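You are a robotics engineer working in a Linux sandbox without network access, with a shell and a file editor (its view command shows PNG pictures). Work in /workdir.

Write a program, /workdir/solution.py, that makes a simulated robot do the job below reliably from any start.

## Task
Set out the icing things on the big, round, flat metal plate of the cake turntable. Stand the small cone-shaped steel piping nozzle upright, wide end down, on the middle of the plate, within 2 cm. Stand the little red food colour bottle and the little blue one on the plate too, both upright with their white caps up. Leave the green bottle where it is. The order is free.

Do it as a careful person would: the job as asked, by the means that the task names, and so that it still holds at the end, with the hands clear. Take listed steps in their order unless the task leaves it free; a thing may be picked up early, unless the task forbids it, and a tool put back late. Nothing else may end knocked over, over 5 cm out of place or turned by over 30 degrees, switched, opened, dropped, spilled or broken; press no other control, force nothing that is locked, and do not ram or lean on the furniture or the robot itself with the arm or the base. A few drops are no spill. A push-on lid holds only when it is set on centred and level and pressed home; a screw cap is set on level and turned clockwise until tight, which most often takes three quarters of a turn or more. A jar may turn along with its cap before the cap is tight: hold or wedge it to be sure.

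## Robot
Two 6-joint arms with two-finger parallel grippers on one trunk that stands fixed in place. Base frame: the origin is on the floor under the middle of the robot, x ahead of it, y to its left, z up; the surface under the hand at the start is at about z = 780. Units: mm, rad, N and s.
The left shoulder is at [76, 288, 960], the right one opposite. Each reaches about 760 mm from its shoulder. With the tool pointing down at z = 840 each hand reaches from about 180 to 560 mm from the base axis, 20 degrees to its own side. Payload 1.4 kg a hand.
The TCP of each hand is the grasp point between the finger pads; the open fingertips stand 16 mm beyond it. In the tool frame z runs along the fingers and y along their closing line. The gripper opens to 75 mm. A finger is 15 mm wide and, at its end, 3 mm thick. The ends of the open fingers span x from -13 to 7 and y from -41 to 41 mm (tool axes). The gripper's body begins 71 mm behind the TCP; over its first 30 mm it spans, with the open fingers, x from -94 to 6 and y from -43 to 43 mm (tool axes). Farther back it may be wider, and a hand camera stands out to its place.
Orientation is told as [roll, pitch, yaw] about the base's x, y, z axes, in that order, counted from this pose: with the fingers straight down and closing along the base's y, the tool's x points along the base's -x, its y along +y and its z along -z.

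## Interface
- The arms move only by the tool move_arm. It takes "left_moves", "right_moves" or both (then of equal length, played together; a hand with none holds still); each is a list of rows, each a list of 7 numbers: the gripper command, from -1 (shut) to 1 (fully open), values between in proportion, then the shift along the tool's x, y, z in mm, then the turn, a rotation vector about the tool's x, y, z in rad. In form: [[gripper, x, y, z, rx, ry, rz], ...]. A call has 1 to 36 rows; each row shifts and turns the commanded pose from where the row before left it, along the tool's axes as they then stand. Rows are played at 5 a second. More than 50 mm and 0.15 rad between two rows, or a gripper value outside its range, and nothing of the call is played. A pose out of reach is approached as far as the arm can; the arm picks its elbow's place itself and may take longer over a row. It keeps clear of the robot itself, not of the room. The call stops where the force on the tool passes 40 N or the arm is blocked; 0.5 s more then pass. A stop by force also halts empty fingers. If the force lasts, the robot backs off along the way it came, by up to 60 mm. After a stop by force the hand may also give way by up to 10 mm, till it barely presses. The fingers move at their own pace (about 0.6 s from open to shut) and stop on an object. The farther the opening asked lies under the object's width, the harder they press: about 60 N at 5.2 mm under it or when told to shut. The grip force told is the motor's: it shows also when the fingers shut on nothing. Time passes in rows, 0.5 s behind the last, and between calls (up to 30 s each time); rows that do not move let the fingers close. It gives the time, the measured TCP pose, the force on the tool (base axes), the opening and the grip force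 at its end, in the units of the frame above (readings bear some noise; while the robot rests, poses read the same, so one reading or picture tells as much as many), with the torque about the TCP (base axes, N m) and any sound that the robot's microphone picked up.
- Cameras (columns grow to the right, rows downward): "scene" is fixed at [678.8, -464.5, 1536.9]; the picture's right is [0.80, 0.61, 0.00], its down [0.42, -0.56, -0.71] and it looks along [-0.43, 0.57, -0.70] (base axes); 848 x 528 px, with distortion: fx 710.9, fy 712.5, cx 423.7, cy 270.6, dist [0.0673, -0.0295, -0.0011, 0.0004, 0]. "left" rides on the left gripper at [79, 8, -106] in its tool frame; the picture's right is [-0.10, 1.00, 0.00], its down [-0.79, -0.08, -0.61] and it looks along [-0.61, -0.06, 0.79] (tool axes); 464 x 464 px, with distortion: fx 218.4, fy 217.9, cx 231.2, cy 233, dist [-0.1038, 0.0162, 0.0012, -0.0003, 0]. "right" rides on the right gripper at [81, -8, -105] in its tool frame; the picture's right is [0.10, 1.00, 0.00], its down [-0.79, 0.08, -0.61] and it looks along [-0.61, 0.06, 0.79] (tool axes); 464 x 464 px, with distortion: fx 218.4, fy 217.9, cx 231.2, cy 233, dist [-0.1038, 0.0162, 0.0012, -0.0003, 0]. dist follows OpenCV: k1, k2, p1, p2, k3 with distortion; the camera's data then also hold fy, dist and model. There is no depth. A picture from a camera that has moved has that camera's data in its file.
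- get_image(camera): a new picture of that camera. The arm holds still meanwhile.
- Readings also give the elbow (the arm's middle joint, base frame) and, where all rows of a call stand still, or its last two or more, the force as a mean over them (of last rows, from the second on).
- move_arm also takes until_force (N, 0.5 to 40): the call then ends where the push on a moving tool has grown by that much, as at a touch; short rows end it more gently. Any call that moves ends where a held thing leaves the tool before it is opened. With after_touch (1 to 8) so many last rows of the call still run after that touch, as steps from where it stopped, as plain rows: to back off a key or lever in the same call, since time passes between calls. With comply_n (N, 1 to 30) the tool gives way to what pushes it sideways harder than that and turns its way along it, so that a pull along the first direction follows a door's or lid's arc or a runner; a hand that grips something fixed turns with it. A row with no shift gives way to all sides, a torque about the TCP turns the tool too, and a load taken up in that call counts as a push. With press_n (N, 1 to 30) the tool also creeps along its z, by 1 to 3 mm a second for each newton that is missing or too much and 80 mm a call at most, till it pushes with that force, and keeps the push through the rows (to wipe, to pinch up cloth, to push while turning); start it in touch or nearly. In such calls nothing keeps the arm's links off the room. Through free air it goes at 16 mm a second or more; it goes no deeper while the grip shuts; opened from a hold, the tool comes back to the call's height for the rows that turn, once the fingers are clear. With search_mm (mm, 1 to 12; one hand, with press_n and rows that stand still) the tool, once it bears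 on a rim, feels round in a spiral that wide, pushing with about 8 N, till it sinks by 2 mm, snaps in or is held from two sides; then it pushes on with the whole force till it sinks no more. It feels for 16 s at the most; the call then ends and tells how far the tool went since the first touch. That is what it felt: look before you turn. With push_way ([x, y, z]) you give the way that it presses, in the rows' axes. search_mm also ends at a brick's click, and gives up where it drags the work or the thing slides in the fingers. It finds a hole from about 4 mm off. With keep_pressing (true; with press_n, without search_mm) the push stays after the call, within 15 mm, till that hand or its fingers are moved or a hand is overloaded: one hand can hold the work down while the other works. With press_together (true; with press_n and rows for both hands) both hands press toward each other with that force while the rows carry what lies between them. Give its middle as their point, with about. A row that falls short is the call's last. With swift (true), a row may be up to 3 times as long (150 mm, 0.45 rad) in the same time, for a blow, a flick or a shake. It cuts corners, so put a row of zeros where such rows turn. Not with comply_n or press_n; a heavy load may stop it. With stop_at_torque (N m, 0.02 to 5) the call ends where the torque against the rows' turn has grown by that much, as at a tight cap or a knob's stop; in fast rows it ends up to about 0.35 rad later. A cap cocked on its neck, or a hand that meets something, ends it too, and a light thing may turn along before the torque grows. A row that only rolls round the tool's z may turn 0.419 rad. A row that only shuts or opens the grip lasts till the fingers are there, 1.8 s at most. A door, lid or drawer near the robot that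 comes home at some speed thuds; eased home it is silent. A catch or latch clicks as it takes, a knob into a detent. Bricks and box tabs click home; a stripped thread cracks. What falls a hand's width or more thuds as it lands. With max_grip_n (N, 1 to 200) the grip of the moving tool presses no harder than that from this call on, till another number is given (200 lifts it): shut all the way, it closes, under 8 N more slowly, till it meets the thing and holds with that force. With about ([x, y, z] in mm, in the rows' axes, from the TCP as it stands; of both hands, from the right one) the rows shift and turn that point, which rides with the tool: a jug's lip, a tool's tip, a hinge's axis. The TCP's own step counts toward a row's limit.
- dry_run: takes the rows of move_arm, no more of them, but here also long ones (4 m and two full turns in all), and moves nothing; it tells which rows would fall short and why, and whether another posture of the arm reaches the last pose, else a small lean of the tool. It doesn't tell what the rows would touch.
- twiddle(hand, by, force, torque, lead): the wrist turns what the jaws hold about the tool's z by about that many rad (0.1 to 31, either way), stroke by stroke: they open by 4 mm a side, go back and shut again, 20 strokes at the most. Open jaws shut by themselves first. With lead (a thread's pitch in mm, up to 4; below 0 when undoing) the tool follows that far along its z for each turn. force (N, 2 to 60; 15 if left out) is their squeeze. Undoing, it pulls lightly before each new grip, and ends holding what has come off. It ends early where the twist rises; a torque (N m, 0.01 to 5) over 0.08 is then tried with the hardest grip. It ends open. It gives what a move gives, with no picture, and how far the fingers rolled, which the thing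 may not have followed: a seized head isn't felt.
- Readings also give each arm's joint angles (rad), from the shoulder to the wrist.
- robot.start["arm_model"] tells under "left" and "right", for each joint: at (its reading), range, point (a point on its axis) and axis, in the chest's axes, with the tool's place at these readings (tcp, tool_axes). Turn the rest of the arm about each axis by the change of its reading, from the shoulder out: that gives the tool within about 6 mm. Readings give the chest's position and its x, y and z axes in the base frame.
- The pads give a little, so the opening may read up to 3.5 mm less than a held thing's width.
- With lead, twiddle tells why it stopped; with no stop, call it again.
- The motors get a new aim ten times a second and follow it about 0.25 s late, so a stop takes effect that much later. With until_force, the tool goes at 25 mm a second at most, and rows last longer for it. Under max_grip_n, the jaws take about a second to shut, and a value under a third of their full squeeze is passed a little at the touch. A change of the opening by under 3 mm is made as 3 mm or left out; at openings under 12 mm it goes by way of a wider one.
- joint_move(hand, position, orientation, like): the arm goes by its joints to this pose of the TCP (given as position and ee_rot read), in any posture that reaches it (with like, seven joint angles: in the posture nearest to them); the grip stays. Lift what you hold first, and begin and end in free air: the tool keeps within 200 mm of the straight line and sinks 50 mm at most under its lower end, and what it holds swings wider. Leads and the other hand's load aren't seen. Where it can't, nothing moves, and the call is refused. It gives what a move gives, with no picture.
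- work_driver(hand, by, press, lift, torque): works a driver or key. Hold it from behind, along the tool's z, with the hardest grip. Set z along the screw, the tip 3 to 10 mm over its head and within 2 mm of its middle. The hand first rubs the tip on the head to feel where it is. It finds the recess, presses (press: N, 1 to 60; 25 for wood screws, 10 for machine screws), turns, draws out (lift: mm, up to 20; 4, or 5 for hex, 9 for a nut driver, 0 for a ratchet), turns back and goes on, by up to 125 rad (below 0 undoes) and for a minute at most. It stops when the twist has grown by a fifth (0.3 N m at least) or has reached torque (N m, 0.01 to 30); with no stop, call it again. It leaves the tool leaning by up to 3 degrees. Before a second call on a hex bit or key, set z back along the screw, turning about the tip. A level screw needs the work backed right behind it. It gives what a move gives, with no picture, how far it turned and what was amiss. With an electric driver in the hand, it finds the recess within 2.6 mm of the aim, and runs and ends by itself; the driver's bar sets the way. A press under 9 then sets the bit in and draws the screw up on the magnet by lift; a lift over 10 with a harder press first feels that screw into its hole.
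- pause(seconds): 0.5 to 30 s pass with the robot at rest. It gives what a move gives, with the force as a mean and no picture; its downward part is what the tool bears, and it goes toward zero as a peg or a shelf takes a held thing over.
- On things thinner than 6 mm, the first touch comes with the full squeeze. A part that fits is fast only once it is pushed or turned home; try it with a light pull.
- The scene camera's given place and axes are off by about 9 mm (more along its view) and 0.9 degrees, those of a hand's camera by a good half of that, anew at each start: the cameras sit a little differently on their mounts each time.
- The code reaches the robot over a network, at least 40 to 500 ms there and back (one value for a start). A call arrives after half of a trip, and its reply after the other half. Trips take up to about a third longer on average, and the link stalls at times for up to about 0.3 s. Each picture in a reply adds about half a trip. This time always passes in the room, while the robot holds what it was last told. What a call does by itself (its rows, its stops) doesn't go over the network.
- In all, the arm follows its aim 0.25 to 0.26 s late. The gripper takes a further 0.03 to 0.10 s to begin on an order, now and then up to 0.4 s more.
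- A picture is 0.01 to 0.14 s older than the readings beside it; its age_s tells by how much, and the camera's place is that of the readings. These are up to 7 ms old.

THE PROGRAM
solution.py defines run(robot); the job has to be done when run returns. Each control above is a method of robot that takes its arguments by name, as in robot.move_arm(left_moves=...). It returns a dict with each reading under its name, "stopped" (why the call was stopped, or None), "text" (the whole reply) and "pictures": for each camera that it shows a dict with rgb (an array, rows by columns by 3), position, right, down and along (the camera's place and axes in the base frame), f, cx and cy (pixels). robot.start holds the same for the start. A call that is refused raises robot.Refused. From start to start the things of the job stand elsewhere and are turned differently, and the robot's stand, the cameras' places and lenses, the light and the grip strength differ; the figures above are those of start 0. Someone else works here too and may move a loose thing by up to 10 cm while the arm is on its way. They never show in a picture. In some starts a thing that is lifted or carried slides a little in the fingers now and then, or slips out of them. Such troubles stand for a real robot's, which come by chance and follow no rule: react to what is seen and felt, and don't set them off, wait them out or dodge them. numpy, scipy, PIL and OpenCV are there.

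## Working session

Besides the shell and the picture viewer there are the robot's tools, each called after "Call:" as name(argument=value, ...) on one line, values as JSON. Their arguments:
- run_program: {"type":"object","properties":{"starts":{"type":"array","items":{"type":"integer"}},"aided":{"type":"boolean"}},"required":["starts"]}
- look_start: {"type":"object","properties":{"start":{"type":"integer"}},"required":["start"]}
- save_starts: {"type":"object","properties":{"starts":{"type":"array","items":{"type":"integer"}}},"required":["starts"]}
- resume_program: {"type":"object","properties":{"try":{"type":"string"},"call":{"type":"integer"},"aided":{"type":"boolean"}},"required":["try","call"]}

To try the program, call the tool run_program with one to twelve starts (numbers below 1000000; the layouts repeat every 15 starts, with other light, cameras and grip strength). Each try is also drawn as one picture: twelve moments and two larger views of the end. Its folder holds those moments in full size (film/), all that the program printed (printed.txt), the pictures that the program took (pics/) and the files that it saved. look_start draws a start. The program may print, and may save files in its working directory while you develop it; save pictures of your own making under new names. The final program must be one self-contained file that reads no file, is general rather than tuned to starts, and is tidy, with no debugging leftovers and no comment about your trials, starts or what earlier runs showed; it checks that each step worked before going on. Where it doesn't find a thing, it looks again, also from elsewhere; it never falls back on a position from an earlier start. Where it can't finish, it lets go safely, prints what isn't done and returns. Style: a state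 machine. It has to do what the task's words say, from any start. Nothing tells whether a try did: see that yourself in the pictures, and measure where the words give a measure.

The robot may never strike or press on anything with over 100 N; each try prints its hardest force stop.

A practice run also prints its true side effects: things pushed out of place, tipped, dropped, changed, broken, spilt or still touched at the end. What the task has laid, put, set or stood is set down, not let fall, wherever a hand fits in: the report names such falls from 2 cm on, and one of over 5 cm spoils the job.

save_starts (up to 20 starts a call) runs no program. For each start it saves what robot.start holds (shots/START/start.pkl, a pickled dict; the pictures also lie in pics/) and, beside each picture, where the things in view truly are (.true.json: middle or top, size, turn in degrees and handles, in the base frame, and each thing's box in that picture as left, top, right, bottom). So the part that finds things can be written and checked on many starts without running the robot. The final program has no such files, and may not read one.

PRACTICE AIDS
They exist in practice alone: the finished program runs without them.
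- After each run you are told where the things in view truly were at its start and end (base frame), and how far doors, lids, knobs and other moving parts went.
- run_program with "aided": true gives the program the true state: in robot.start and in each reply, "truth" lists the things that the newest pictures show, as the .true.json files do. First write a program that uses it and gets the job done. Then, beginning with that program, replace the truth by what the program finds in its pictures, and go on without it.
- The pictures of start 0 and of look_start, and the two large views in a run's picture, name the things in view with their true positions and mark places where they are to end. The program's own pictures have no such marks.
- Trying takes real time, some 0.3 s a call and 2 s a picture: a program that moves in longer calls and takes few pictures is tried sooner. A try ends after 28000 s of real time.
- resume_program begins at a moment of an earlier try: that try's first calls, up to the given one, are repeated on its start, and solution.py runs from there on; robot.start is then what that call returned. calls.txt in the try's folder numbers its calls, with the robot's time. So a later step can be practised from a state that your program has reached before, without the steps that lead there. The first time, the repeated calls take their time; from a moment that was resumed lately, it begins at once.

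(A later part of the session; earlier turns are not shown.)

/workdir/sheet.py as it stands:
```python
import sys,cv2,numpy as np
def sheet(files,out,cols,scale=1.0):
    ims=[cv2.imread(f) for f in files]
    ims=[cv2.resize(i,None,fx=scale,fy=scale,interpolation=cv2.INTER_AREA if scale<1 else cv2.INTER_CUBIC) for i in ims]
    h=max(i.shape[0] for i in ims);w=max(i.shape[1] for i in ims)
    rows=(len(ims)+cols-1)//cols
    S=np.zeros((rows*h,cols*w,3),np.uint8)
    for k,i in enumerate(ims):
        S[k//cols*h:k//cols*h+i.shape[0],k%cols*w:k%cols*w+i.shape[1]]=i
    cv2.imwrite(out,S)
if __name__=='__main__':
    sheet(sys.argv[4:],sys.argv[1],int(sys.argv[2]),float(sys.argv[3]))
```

View /workdir/v/s1.png

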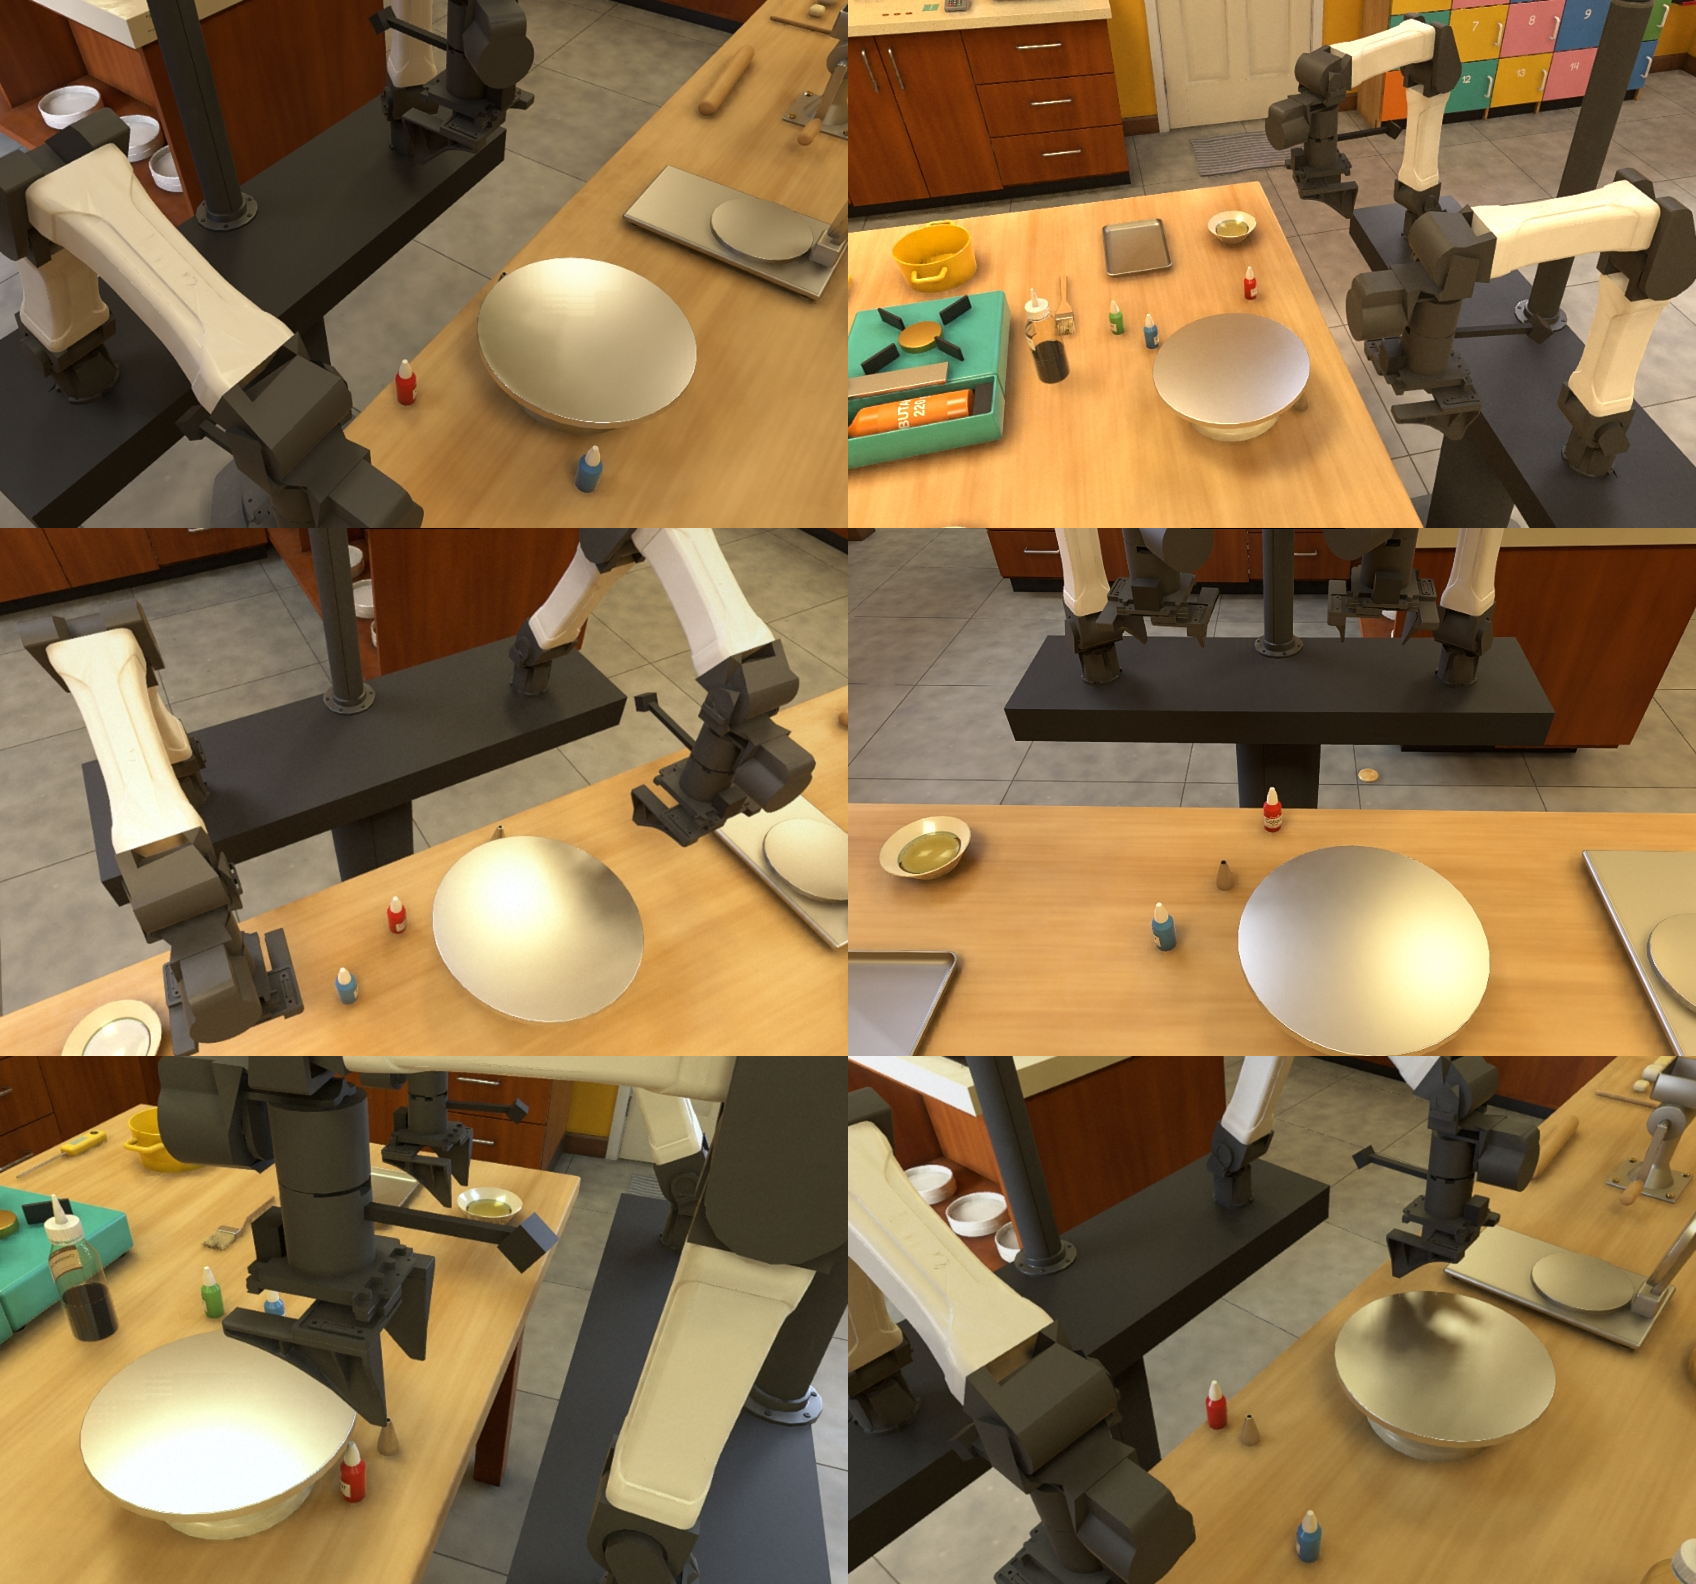

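View /workdir/v/s2.png

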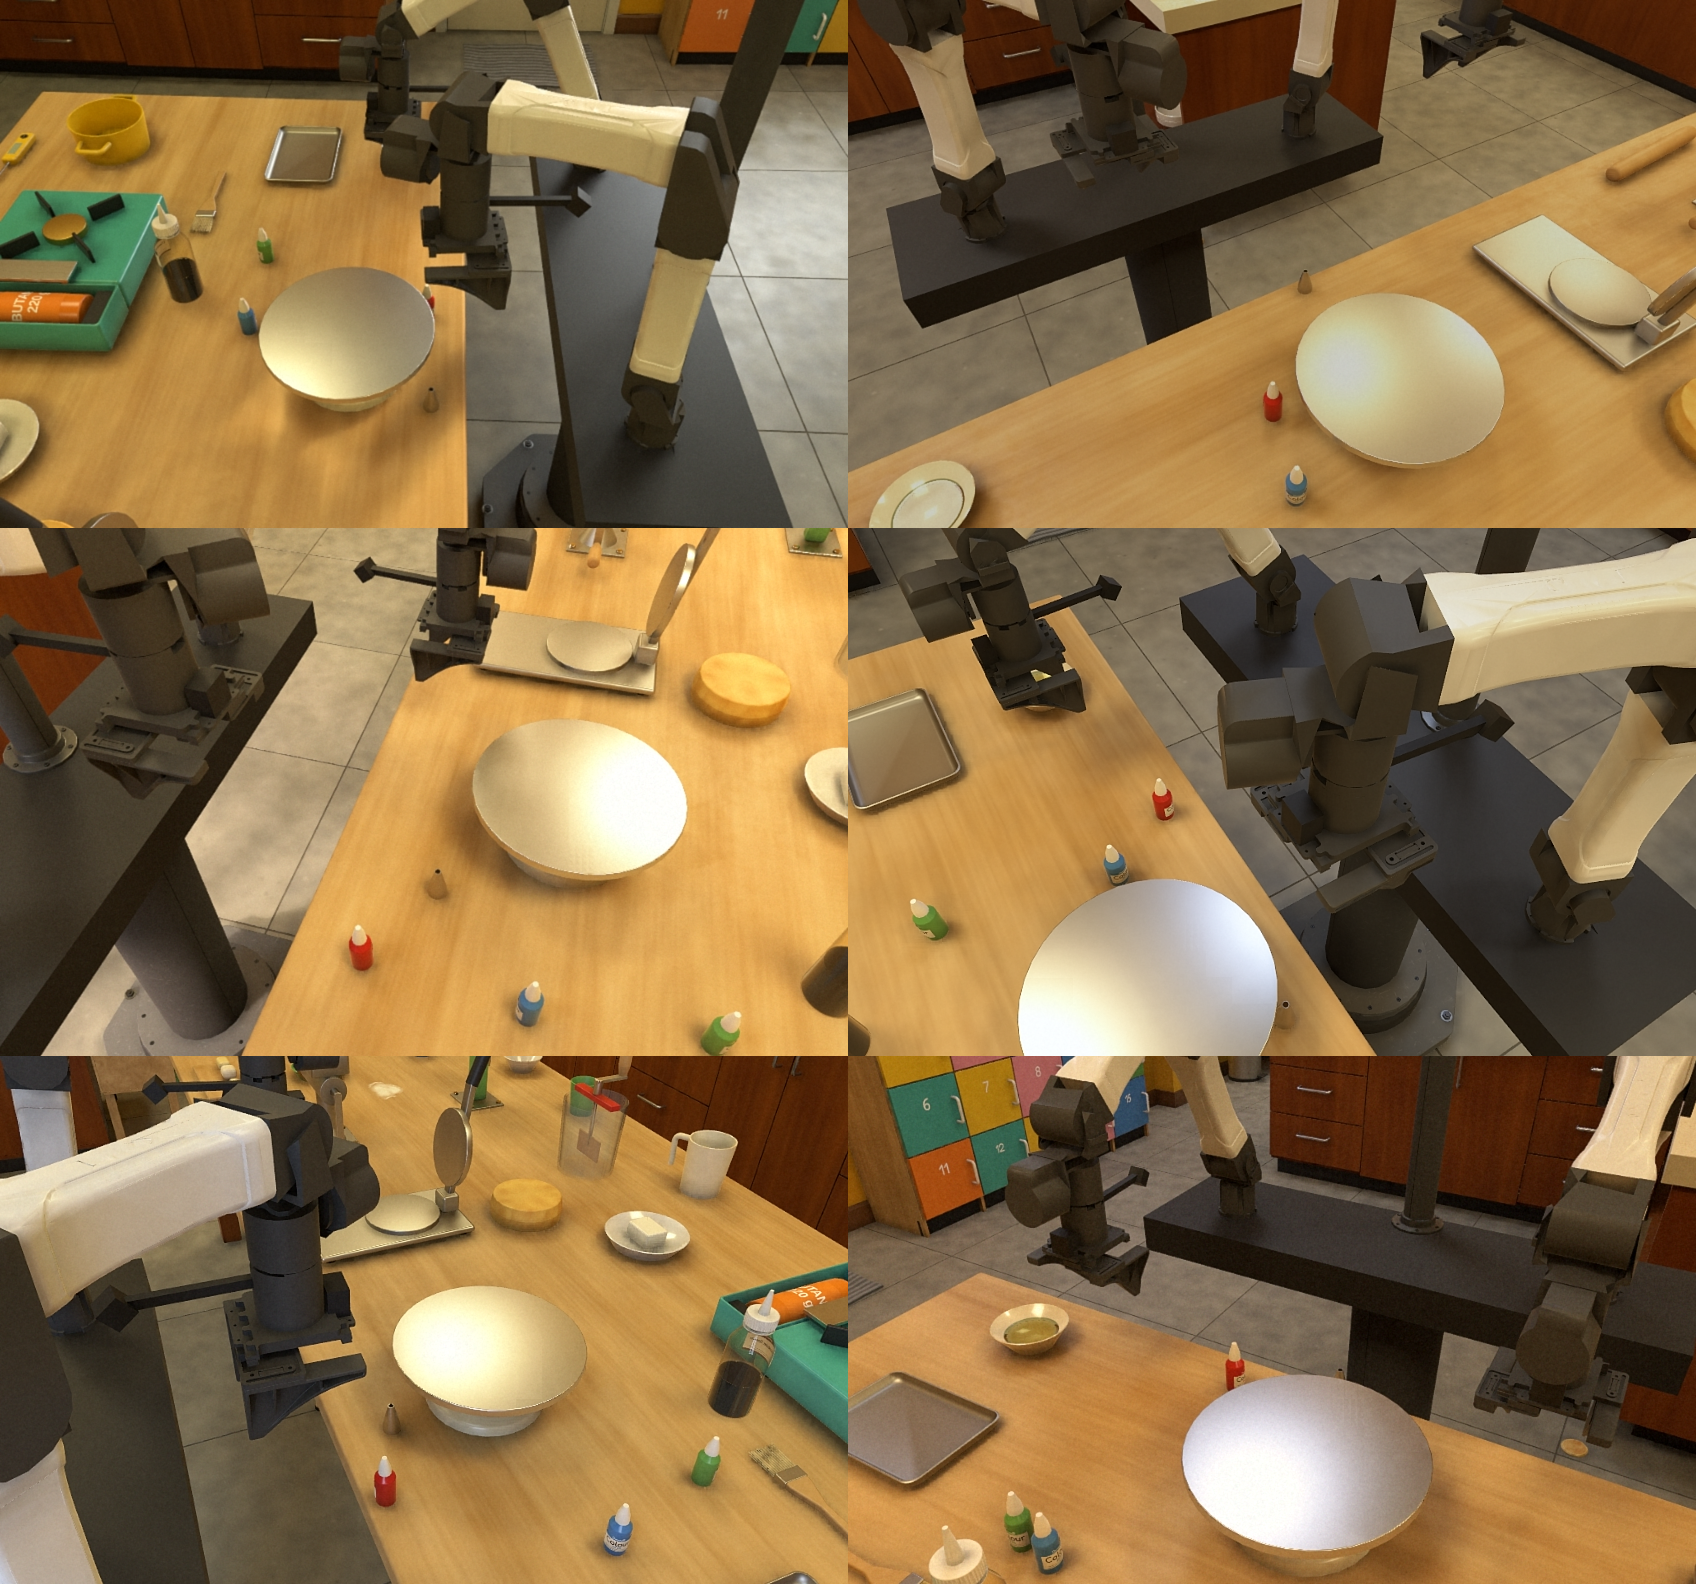

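View /workdir/v/s3.png

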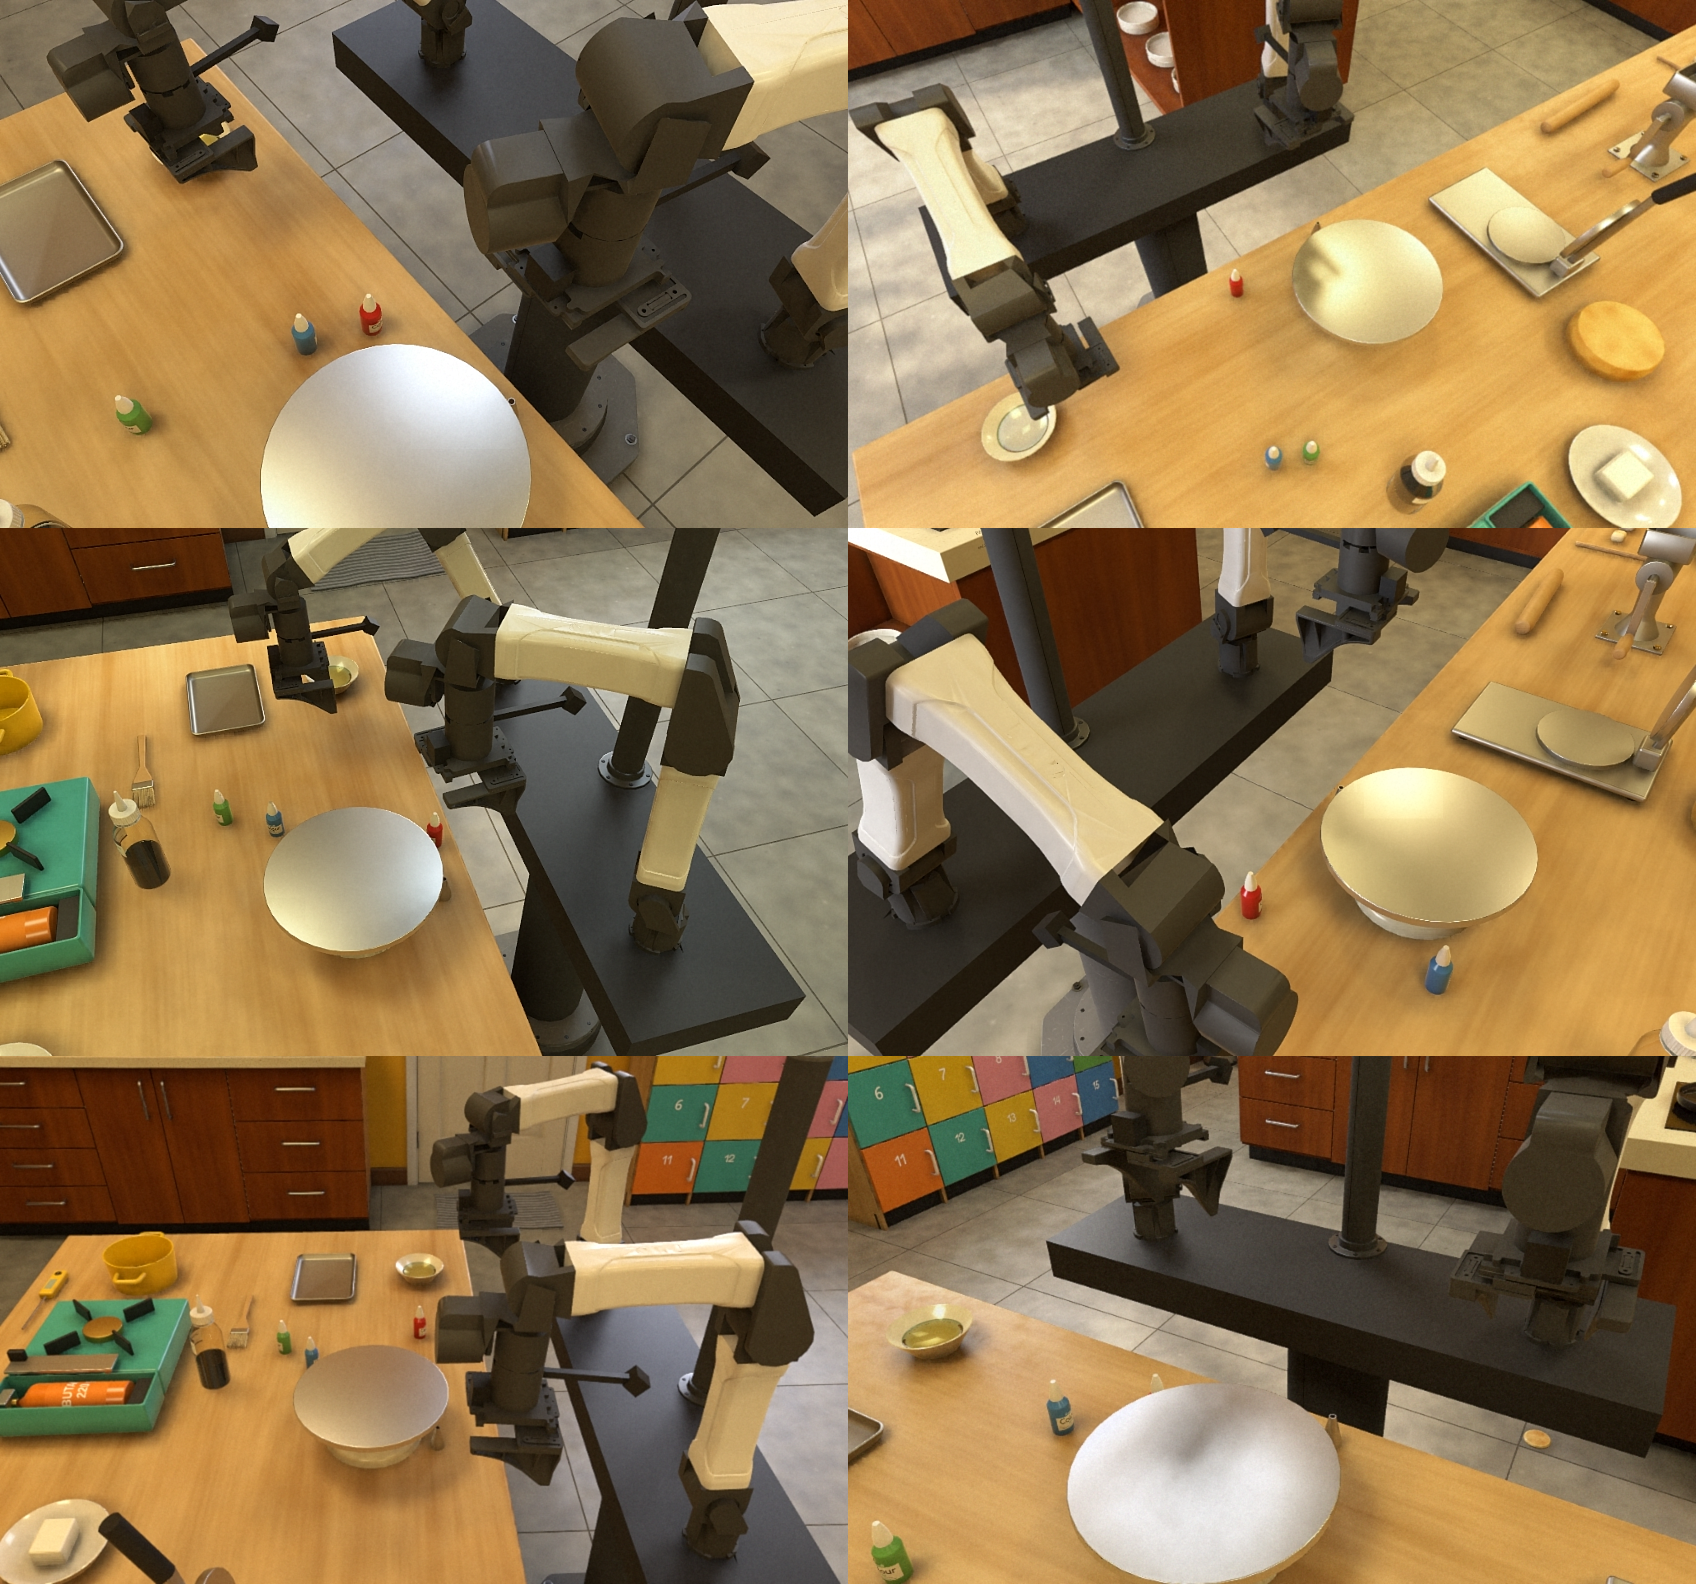

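```bash
cd /workdir; python3 -c "
import cv2,numpy as np,json
def crop(s,cam,x0,y0,w,h,k):
    im=cv2.imread(f'shots/{s}/pics/000_{cam}.png')[y0:y0+h,x0:x0+w]
    return cv2.resize(im,None,fx=k,fy=k,interpolation=cv2.INTER_CUBIC)
def g(i): return (255*(i/255.)**0.55).astype(np.uint8)
a=g(crop(4,'scene',200,100,380,300,2)); b=g(crop(10,'scene',80,170,320,240,2.5))[:600,:760]
top=np.hstack([a,b])
tiles=[]
for s in [3,4,5,8,10,6,7,19]:
    t=[x for x in json.load(open(f'shots/{s}/pics/000_scene.true.json'))['things'] if x['name']=='piping nozzle'][0]['box']
    tiles.append(crop(s,'scene',(t[0]+t[2])//2-19,(t[1]+t[3])//2-26,38,52,5))
tiles2=[]
for s in [3,4,5,8,10,11,9,19]:
    t=[x for x in json.load(open(f'shots/{s}/pics/000_scene.true.json'))['things'] if x['name']=='food colour bottle'][s%2]['box']
    tiles2.append(crop(s,'scene',(t[0]+t[2])//2-19,min(528-70,(t[1]+t[3])//2-35),38,70,5))
cv2.imwrite('v/a.png',np.vstack([top,np.hstack(tiles),np.hstack(tiles2)]))
import scipy; print(cv2.__version__,np.__version__,scipy.__version__)
"; python3 -c "import matplotlib" ; python3 -c "import torch"; python3 -c "import mujoco"; which gcc g++; free -g
```

```text
4.12.0 2.3.5 1.16.1
               total        used        free      shared  buff/cache   available
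Mem:               3           0           3           0           0           3
Swap:              0           0           0Traceback (most recent call last):
  File "<string>", line 1, in <module>
    import matplotlib
ModuleNotFoundError: No module named 'matplotlib'
Traceback (most recent call last):
  File "<string>", line 1, in <module>
    import torch
ModuleNotFoundError: No module named 'torch'
which: no gcc in (/usr/local/sbin:/usr/local/bin:/usr/sbin:/usr/bin:/sbin:/bin)
which: no g++ in (/usr/local/sbin:/usr/local/bin:/usr/sbin:/usr/bin:/sbin:/bin)
```

View /workdir/v/a.png

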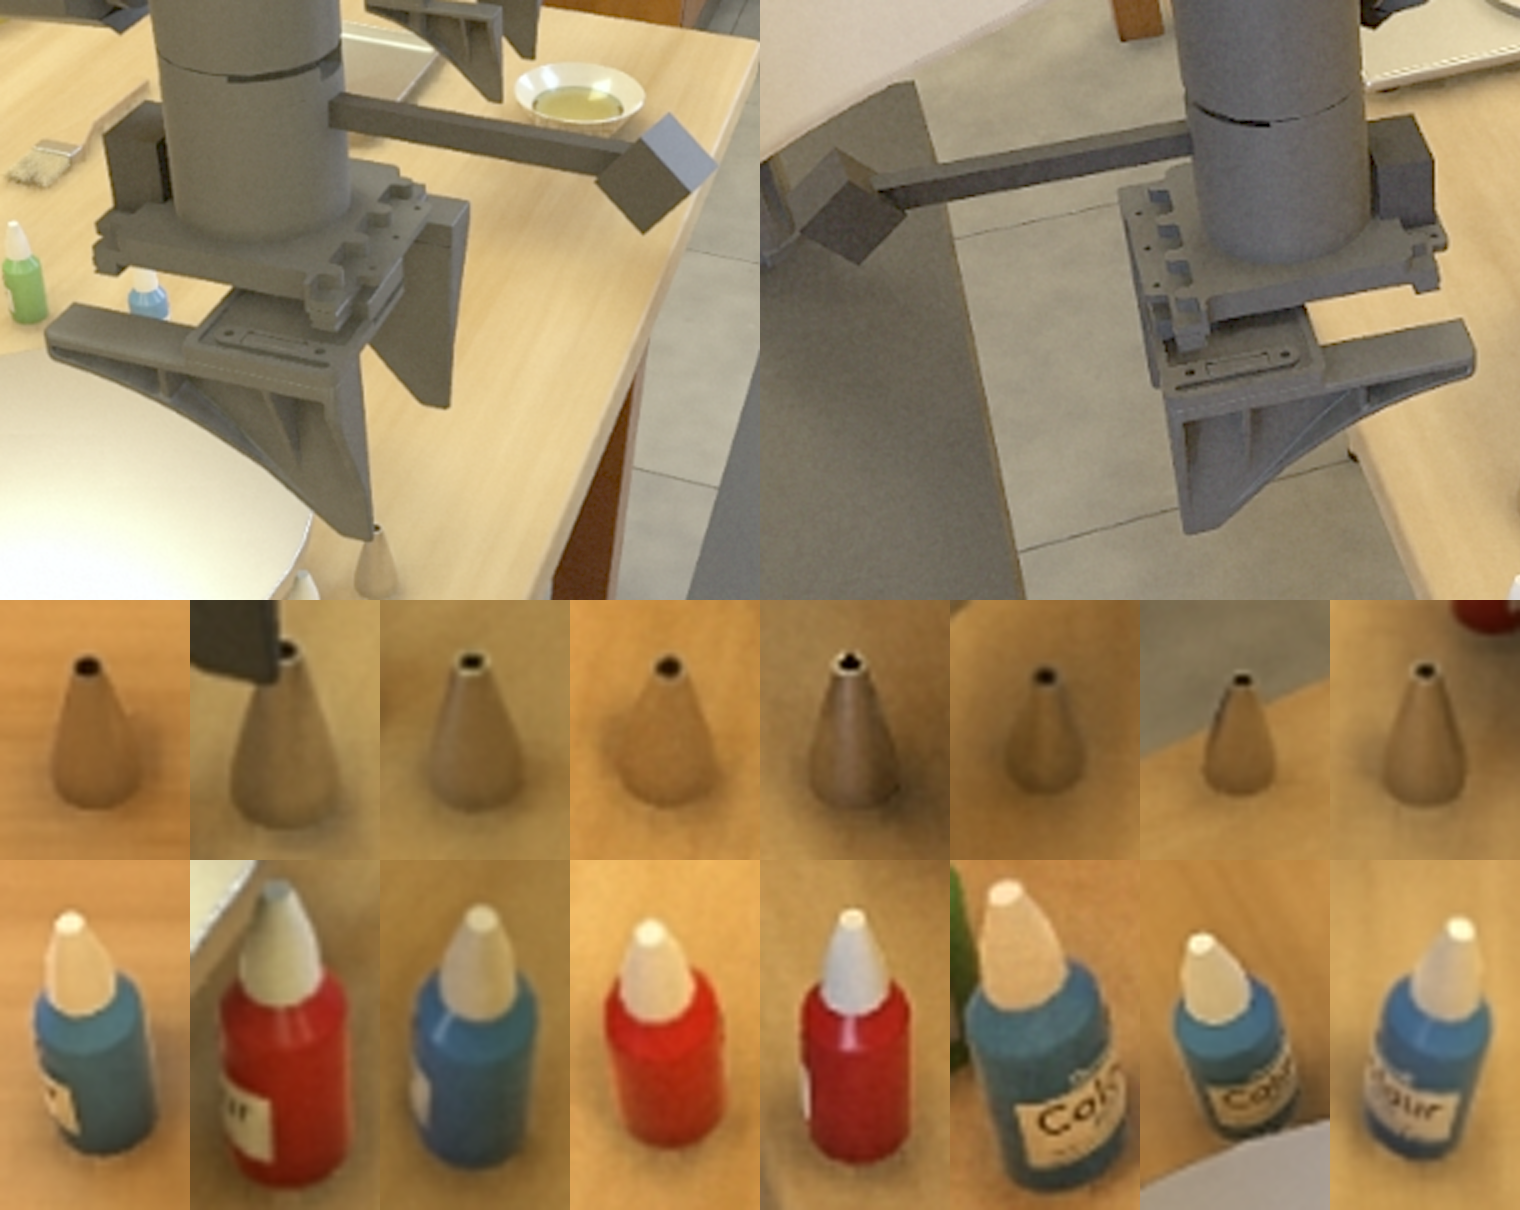

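```bash
cd /workdir; cat > base.py <<'E'
import numpy as np, cv2, pickle
from scipy.spatial.transform import Rotation as Rot
DOWN=np.diag([-1.,1,-1])
def rmat(rpy): return Rot.from_euler('xyz',rpy).as_matrix()@DOWN
def pose(r,h): return np.array(r[h+'_position'],float),rmat(r[h+'_ee_rot'])
def orient(yaw,pitch): return Rot.from_euler('ZY',[yaw,-pitch]).as_matrix()@DOWN
def rows_to(p0,R0,p1,R1,g,step=30,astep=0.12):
    rv=Rot.from_matrix(R0.T@R1).as_rotvec()
    n=max(1,int(np.ceil(max(np.linalg.norm(p1-p0)/step,np.linalg.norm(rv)/astep))))
    out=[];R=R0
    for i in range(n):
        out.append([g,*map(float,R.T@(p1-p0)/n),*map(float,rv/n)])
        R=R@Rot.from_rotvec(rv/n).as_matrix()
    return out
E
cat base.py > solution.py; cat >> solution.py <<'E'
def run(robot):
    import os
    print(os.getcwd(), os.listdir('.'))
    r=robot.start; log=[r]
    print(r.keys())
    h='left'
    def show(tag,r):
        log.append(r)
        print(tag,r['clock'],r[h+'_position'],r[h+'_ee_rot'],r[h+'_force'],r[h+'_finger_gap'],r['stopped'],list(r.get('pictures',{}).keys()))
    p,R=pose(r,h)
    for k in range(3):
        r=robot.move_arm(left_moves=[[1,0,0,0,0,0,0]]*2); show('zero',r)
    print(r['text'])
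    for tgt,yaw,pit in [((400,200,1000),-0.3,0),((420,150,980),-0.5,0.3),((520,100,980),-0.5,0.0),((330,100,900),-0.5,0.5),((330,100,860),-0.5,0.5)]:
        p1=np.array(tgt,float);R1=orient(yaw,pit)
        rows=rows_to(p,R,p1,R1,1)
        print(robot.dry_run(left_moves=rows))
        r=robot.move_arm(left_moves=rows); show(str((tgt,yaw,pit)),r)
        p,R=p1,R1
        r=robot.move_arm(left_moves=[[1,0,0,0,0,0,0]]*2); show('zero',r)
        r=robot.get_image(camera=h); print(r.keys()); log.append(r)
    for k in range(6):
        r=robot.move_arm(left_moves=[[1,0,2,0,0,0,0]]); show('y2',r)
    for k in range(6):
        r=robot.move_arm(left_moves=[[1,0,-2,0,0,0,0]]); show('y-2',r)
    r=robot.move_arm(left_moves=[[-1,0,0,0,0,0,0]]); show('shut',r)
    r=robot.get_image(camera=h); log.append(r)
    r=robot.get_image(camera='scene'); log.append(r)
    r=robot.move_arm(left_moves=[[0,0,0,0,0,0,0]]); show('half',r)
    r=robot.get_image(camera=h); log.append(r)
    pickle.dump(log,open('log.pkl','wb'))
E
```

```text
(no output)
```

Call:
run_program(starts=[1], aided=true)

```text
start 1: the program ran to its end; ended at 32 s after 40 calls; force stops 0; side effects: none; picture: runs/002_start1/film.png
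truly, at the start (base frame, mm): piping nozzle middle [410.0, 34.0, 801.0], turned -93.0 degrees; cake turntable plate top top [520.0, -4.0, 874.0], turned 90.0 degrees; food colour bottle middle [428.0, -283.0, 817.0], turned -106.0 degrees; food colour bottle middle [640.0, -187.0, 817.0], turned -83.0 degrees; cake turntable plate middle [520.0, -4.0, 868.0], turned to -0.0 degrees (shut 0.0, open 360.0); dumpling wrapper press middle [545.0, 450.0, 808.0], turned -90.0 degrees; cake turntable middle [520.0, -4.0, 820.0], turned -90.0 degrees; oil dish middle [420.0, -510.0, 798.0], turned 90.0 degrees; dumpling wrapper press lever middle [691.0, 450.0, 948.0], turned to 100.0 degrees (shut 0.0, open 100.0)
truly, at the end (base frame, mm): piping nozzle middle [410.0, 34.0, 801.0], turned -93.0 degrees; cake turntable plate top top [520.0, -4.0, 874.0], turned 90.0 degrees; food colour bottle middle [428.0, -283.0, 817.0], turned -106.0 degrees; food colour bottle middle [640.0, -187.0, 817.0], turned -83.0 degrees; cake turntable plate middle [520.0, -4.0, 868.0], turned to -0.0 degrees (shut 0.0, open 360.0); cake turntable middle [520.0, -4.0, 820.0], turned -90.0 degrees; table drawer eight middle [503.0, -10.0, 671.0], slid to 0.0 (shut 0.0, open 270.0); table drawer nine middle [503.0, 397.0, 671.0], slid to 0.0 (shut 0.0, open 270.0); oil dish middle [420.0, -510.0, 798.0], turned 90.0 degrees; dumpling wrapper press middle [545.0, 450.0, 808.0], turned -90.0 degrees
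truly, parts that move: cake turntable plate turns from 0 (shut) to 360 (open) degrees: -0 at the start, -0 to -0 on the way, -0 at the end; dumpling wrapper press lever turns from 0 (shut) to 100 (open) degrees: 100 at the start, 100 to 100 on the way, 100 at the end; table drawer eight slides from 0 (shut) to 270 (open) mm: 0 at the start, 0 to 0 on the way, 0 at the end; table drawer nine slides from 0 (shut) to 270 (open) mm: 0 at the start, 0 to 0 on the way, 0 at the end
, 854.0]}, {'name': 'cake turntable plate', 'centre': [520.0, -4.0, 868.0], 'handles': [[395.0, -4.0, 868.0]], 'moves': 'turns', 'axis': [0.0, 0.0, 1.0], 'pivot': [520.0, -4.0, 865.0], 'now': -0.0, 'shut_open': [0.0, 360.0]}, {'name': 'cake turntable', 'centre': [520.0, -4.0, 820.0], 'size': [170.0, 170.0, 80.0], 'yaw': -90.0, 'tilt': 0, 'foot_top_z': [780.0, 860.0]}, {'name': 'table drawer eight', 'centre': [503.0, -10.0, 671.0], 'handles': [[328.0, -10.0, 682.0]], 'moves': 'slides', 'axis': [-1.0, 0.0, 0.0], 'now': 0.0, 'shut_open': [0.0, 270.0]}, {'name': 'table drawer nine', 'centre': [503.0, 397.0, 671.0], 'handles': [[328.0, 397.0, 682.0]], 'moves': 'slides', 'axis': [-1.0, 0.0, 0.0], 'now': 0.0, 'shut_open': [0.0, 270.0]}, {'name': 'oil dish', 'centre': [420.0, -510.0, 798.0], 'size': [110.0, 105.0, 37.0], 'yaw': 90.0, 'tilt': 0, 'foot_top_z': [780.0, 817.0]}, {'name': 'dumpling wrapper press', 'centre': [545.0, 450.0, 808.0], 'size': [170.0, 300.0, 55.0], 'yaw': -90.0, 'tilt': 0, 'foot_top_z': [780.0, 835.0]}], 'pictures': {}}
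((330, 100, 860), -0.5, 0.5) 16.9 [297.8, 115.7, 837.5] [-0.004, -0.66, -0.498] [0.1, 0.1, 2.2] 75.0 None []
zero 17.9 [297.7, 115.5, 837.1] [-0.004, -0.658, -0.498] [-0.5, 0.4, 2.7] 75.0 None []
dict_keys(['stopped', 'text', 'taken', 'truth', 'pictures'])
y2 19.0 [298.8, 116.4, 836.7] [-0.002, -0.66, -0.496] [0.0, -1.4, 2.5] 75.0 None []
y2 19.9 [299.3, 119.1, 835.6] [0.002, -0.658, -0.495] [0.3, -2.4, -0.5] 75.0 None []
y2 20.9 [300.9, 121.2, 835.5] [0.003, -0.656, -0.494] [1.3, -1.6, 0.5] 75.0 None []
y2 21.7 [302.3, 123.5, 835.1] [0.005, -0.655, -0.494] [1.4, -0.3, 0.2] 75.0 None []
y2 22.6 [302.2, 125.3, 834.2] [0.005, -0.653, -0.496] [1.2, -2.5, 0.2] 75.0 None []
y2 23.5 [302.9, 126.7, 833.9] [0.005, -0.651, -0.496] [0.7, -2.2, -0.5] 75.0 None []
y-2 24.3 [302.5, 126.1, 834.2] [0.007, -0.651, -0.499] [1.7, -2.1, -0.4] 75.0 None []
y-2 25.4 [301.2, 123.9, 834.1] [0.002, -0.651, -0.499] [-1.5, 1.3, 0.4] 75.0 None []
y-2 26.3 [299.7, 122.5, 834.3] [0.0, -0.651, -0.502] [0.5, 0.5, -0.1] 75.0 None []
y-2 27.1 [298.6, 120.4, 834.3] [0.0, -0.653, -0.503] [-0.7, 1.9, -0.1] 75.0 None []
y-2 28.0 [297.5, 118.9, 834.5] [-0.002, -0.653, -0.503] [-0.1, 1.5, -0.8] 75.0 None []
y-2 28.9 [295.9, 116.9, 834.8] [-0.002, -0.654, -0.503] [2.0, 0.7, -1.0] 75.0 None []
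shut 30.2 [296.2, 117.0, 834.5] [-0.002, -0.655, -0.501] [-1.3, -0.2, -0.4] 0.0 None []
half 31.8 [296.1, 117.0, 834.5] [-0.002, -0.652, -0.501] [-1.1, 0.7, 0.4] 38.1 None []
```

```bash
cd /workdir; ls runs/002_start1 runs/002_start1/*/; cut -c1-420 runs/002_start1/printed.txt | head -70; head -12 runs/002_start1/calls.txt | cut -c1-200
```

```text
runs/002_start1:
calls.txt
film
film.png
log.pkl
pics
printed.txt
solution.py

runs/002_start1/film/:
00_0s.png
01_5s.png
02_5s.png
03_11s.png
04_17s.png
05_17s.png
06_23s.png
07_23s.png
08_28s.png
09_31s.png
10_31s.png
11_32s.png

runs/002_start1/pics/:
000_left.json
000_left.png
000_right.json
000_right.png
000_scene.json
000_scene.png
008_left.json
008_left.png
012_left.json
012_left.png
017_left.json
017_left.png
021_left.json
021_left.png
026_left.json
026_left.png
042_left.json
042_left.png
043_scene.json
043_scene.png
045_left.json
045_left.png
/workdir/runs/002_start1 ['.link', 'solution.py', 'printed.txt', 'pics']
dict_keys(['stopped', 'text', 'clock', 'left_position', 'left_ee_rot', 'left_force', 'left_torque', 'left_finger_gap', 'left_gripper_force', 'left_joint angles', 'left_elbow', 'right_position', 'right_ee_rot', 'right_force', 'right_torque', 'right_finger_gap', 'right_gripper_force', 'right_joint angles', 'right_elbow', 'chest position', 'chest axes', 'truth', 'pictures', 'arm_model'])
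zero 1.1 [303.7, 300.3, 1032.5] [0.009, 0.012, -0.01] [0.2, -0.8, -0.1] 75.0 None []
zero 2.2 [303.7, 300.3, 1032.5] [0.009, 0.012, -0.01] [-0.1, -0.5, -0.3] 75.0 None []
zero 3.3 [303.7, 300.3, 1032.5] [0.009, 0.012, -0.01] [-0.3, 0.1, 0.3] 75.0 None []
clock: 3.3
left_position: [303.7, 300.3, 1032.5]
left_ee_rot: [0.009, 0.012, -0.01]
left_force: [-0.3, 0.1, 0.3]
left_mean force: [-0.04, -0.36, 0.09]
left_torque: [0.01, 0.04, -0.01]
left_finger_gap: 75.0
left_gripper_force: 0.1
left_joint angles: [0.005, 0.087, 0.0, 1.527, 1.539, 1.58, -0.005]
left_elbow: [103.1, 299.9, 1223.0]
right_position: [266.8, -200.8, 1034.2]
right_ee_rot: [0.007, -0.001, 0.0]
right_force: [-0.4, -0.3, 1.4]
right_mean force: [0.34, 0.14, -0.2]
right_torque: [0.03, 0.01, 0.01]
right_finger_gap: 75.0
right_gripper_force: 0.0
right_joint angles: [0.374, 0.005, 0.0, 1.602, 1.529, 1.564, 0.374]
right_elbow: [80.2, -291.9, 1224.0]
left joints allow a turn about the tool's z of: [1.571, -1.571]
chest position: [-0.1, 0.1, 959.9]
chest axes: [[1.0, 0.0, 0.0], [0.0, 1.0, 0.0], [0.0, 0.0, 1.0]]
{'stopped': None, 'text': 'every row is in reach', 'every row is in reach': '', 'truth': [{'name': 'piping nozzle', 'centre': [410.0, 34.0, 801.0], 'size': [25.0, 22.0, 43.0], 'yaw': -93.0, 'tilt': 0, 'foot_top_z': [780.0, 823.0]}, {'name': 'cake turntable plate top', 'top': [520.0, -4.0, 874.0], 'size': [180.0, 180.0], 'yaw': 90.0}, {'name': 'food colour bottle', 'centre': [428.0, -283.0, 817.0], 'size': [26.0, 26.0
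((400, 200, 1000), -0.3, 0) 5.1 [400.2, 202.4, 1000.0] [0.004, -0.005, -0.293] [-8.0, 3.0, -4.7] 75.0 None []
zero 6.2 [400.4, 202.2, 1000.0] [0.004, -0.005, -0.293] [-4.4, 2.0, -3.1] 75.0 None []
dict_keys(['stopped', 'text', 'taken', 'truth', 'pictures'])
{'stopped': None, 'text': 'every row is in reach', 'every row is in reach': '', 'truth': [{'name': 'piping nozzle', 'centre': [410.0, 34.0, 801.0], 'size': [25.0, 22.0, 43.0], 'yaw': -93.0, 'tilt': 0, 'foot_top_z': [780.0, 823.0]}, {'name': 'cake turntable plate top', 'top': [520.0, -4.0, 874.0], 'size': [180.0, 180.0], 'yaw': 90.0}, {'name': 'food colour bottle', 'centre': [428.0, -283.0, 817.0], 'size': [26.0, 26.0
((420, 150, 980), -0.5, 0.3) 8.1 [420.9, 151.5, 976.8] [0.003, -0.286, -0.494] [-0.5, 0.2, -1.3] 75.0 None []
zero 9.1 [420.9, 151.5, 976.9] [0.003, -0.286, -0.494] [3.6, -1.2, 0.2] 75.0 None []
dict_keys(['stopped', 'text', 'taken', 'truth', 'pictures'])
{'stopped': None, 'text': 'left hand would fall short: row 3, 4 (row 3: joint 4 at its end (1 is at the shoulder); short by 28.0 mm and 0.07 rad; no clear posture reaches the last pose from here; it does with the tool turned by [0.14, -0.506, 0.0] rad about the base axes)', 'left hand would fall short': 'row 3, 4 (row 3: joint 4 at its end (1 is at the shoulder); short by 28.0 mm and 0.07 rad; no clear posture reache
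((520, 100, 980), -0.5, 0.0) 10.8 [470.1, 125.3, 983.3] [0.0, -0.159, -0.503] [6.6, -1.0, 3.5] 75.0 None []
zero 11.9 [469.2, 125.5, 981.3] [0.0, -0.152, -0.503] [5.2, -1.8, 3.1] 75.0 None []
dict_keys(['stopped', 'text', 'taken', 'truth', 'pictures'])
{'stopped': None, 'text': 'every row is in reach', 'every row is in reach': '', 'truth': [{'name': 'piping nozzle', 'centre': [410.0, 34.0, 801.0], 'size': [25.0, 22.0, 43.0], 'yaw': -93.0, 'tilt': 0, 'foot_top_z': [780.0, 823.0]}, {'name': 'cake turntable plate top', 'top': [520.0, -4.0, 874.0], 'size': [180.0, 180.0], 'yaw': 90.0}, {'name': 'food colour bottle', 'centre': [428.0, -283.0, 817.0], 'size': [26.0, 26.0
((330, 100, 900), -0.5, 0.5) 14.4 [294.3, 118.8, 873.6] [-0.002, -0.651, -0.501] [3.7, -1.7, 1.0] 75.0 None []
zero 15.4 [294.2, 118.9, 873.5] [-0.002, -0.651, -0.503] [2.4, -1.5, 0.9] 75.0 None []
dict_keys(['stopped', 'text', 'taken', 'truth', 'pictures'])
{'stopped': None, 'text': 'every row is in reach', 'every row is in reach': '', 'truth': [{'name': 'piping nozzle', 'centre': [410.0, 34.0, 801.0], 'size': [25.0, 22.0, 43.0], 'yaw': -93.0, 'tilt': 0, 'foot_top_z': [780.0, 823.0]}, {'name': 'cake turntable plate top', 'top': [520.0, -4.0, 874.0], 'size': [180.0, 180.0], 'yaw': 90.0}, {'name': 'food colour bottle', 'centre': [428.0, -283.0, 817.0], 'size': [26.0, 26.0
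((330, 100, 860), -0.5, 0.5) 16.9 [297.8, 115.7, 837.5] [-0.004, -0.66, -0.498] [0.1, 0.1, 2.2] 75.0 None []
zero 17.9 [297.7, 115.5, 837.1] [-0.004, -0.658, -0.498] [-0.5, 0.4, 2.7] 75.0 None []
dict_keys(['stopped', 'text', 'taken', 'truth', 'pictures'])
y2 19.0 [298.8, 116.4, 836.7] [-0.002, -0.66, -0.496] [0.0, -1.4, 2.5] 75.0 None []
y2 19.9 [299.3, 119.1, 835.6] [0.002, -0.658, -0.495] [0.3, -2.4, -0.5] 75.0 None []
y2 20.9 [300.9, 121.2, 835.5] [0.003, -0.656, -0.494] [1.3, -1.6, 0.5] 75.0 None []
y2 21.7 [302.3, 123.5, 835.1] [0.005, -0.655, -0.494] [1.4, -0.3, 0.2] 75.0 None []
y2 22.6 [302.2, 125.3, 834.2] [0.005, -0.653, -0.496] [1.2, -2.5, 0.2] 75.0 None []
y2 23.5 [302.9, 126.7, 833.9] [0.005, -0.651, -0.496] [0.7, -2.2, -0.5] 75.0 None []
y-2 24.3 [302.5, 126.1, 834.2] [0.007, -0.651, -0.499] [1.7, -2.1, -0.4] 75.0 None []
y-2 25.4 [301.2, 123.9, 834.1] [0.002, -0.651, -0.499] [-1.5, 1.3, 0.4] 75.0 None []
y-2 26.3 [299.7, 122.5, 834.3] [0.0, -0.651, -0.502] [0.5, 0.5, -0.1] 75.0 None []
y-2 27.1 [298.6, 120.4, 834.3] [0.0, -0.653, -0.503] [-0.7, 1.9, -0.1] 75.0 None []
y-2 28.0 [297.5, 118.9, 834.5] [-0.002, -0.653, -0.503] [-0.1, 1.5, -0.8] 75.0 None []
y-2 28.9 [295.9, 116.9, 834.8] [-0.002, -0.654, -0.503] [2.0, 0.7, -1.0] 75.0 None []
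shut 30.2 [296.2, 117.0, 834.5] [-0.002, -0.655, -0.501] [-1.3, -0.2, -0.4] 0.0 None []
half 31.8 [296.1, 117.0, 834.5] [-0.002, -0.652, -0.501] [-1.1, 0.7, 0.4] 38.1 None []
1 1.1 s move_arm
2 2.2 s move_arm
3 3.3 s move_arm
4 3.4 s dry_run
5 5.1 s move_arm
6 6.2 s move_arm
7 6.4 s get_image
8 6.6 s dry_run
9 8.1 s move_arm
10 9.1 s move_arm
11 9.3 s get_image
12 9.6 s dry_run
```

```bash
cd /workdir; P=runs/002_start1/pics; python3 sheet.py v/a.png 3 1.2 $P/008_left.png $P/012_left.png $P/021_left.png $P/026_left.png $P/042_left.png $P/045_left.png; python3 - <<'E'
import pickle
L=pickle.load(open('runs/002_start1/log.pkl','rb'))
for r in L:
    if 'taken' in r:
        print(r['taken'], r['text'][:300]); print([(t['name'],t.get('box')) for t in r['truth']]); print({k:v for k,v in list(r['pictures'].values())[0].items() if k!='rgb'}); break
E
```

```text
 taken
[('piping nozzle', None), ('cake turntable plate top', None), ('food colour bottle', None), ('food colour bottle', None), ('cake turntable plate', None), ('cake turntable', None), ('dumpling wrapper press', None), ('dumpling wrapper press lever', None), ('oil dish', None)]
{'position': array([ 326.5,  232.8, 1106.5]), 'right': array([0.3811, 0.9246, 0.0032]), 'down': array([ 0.7268, -0.3016,  0.617 ]), 'along': array([ 0.5714, -0.2329, -0.7869]), 'f': 218.4, 'cx': 231.2, 'cy': 233.0, 'fy': 217.9, 'dist': array([-0.1038,  0.0162,  0.0012, -0.0003,  0.    ]), 'model': 'radial', 'age_s': 0.052}
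```

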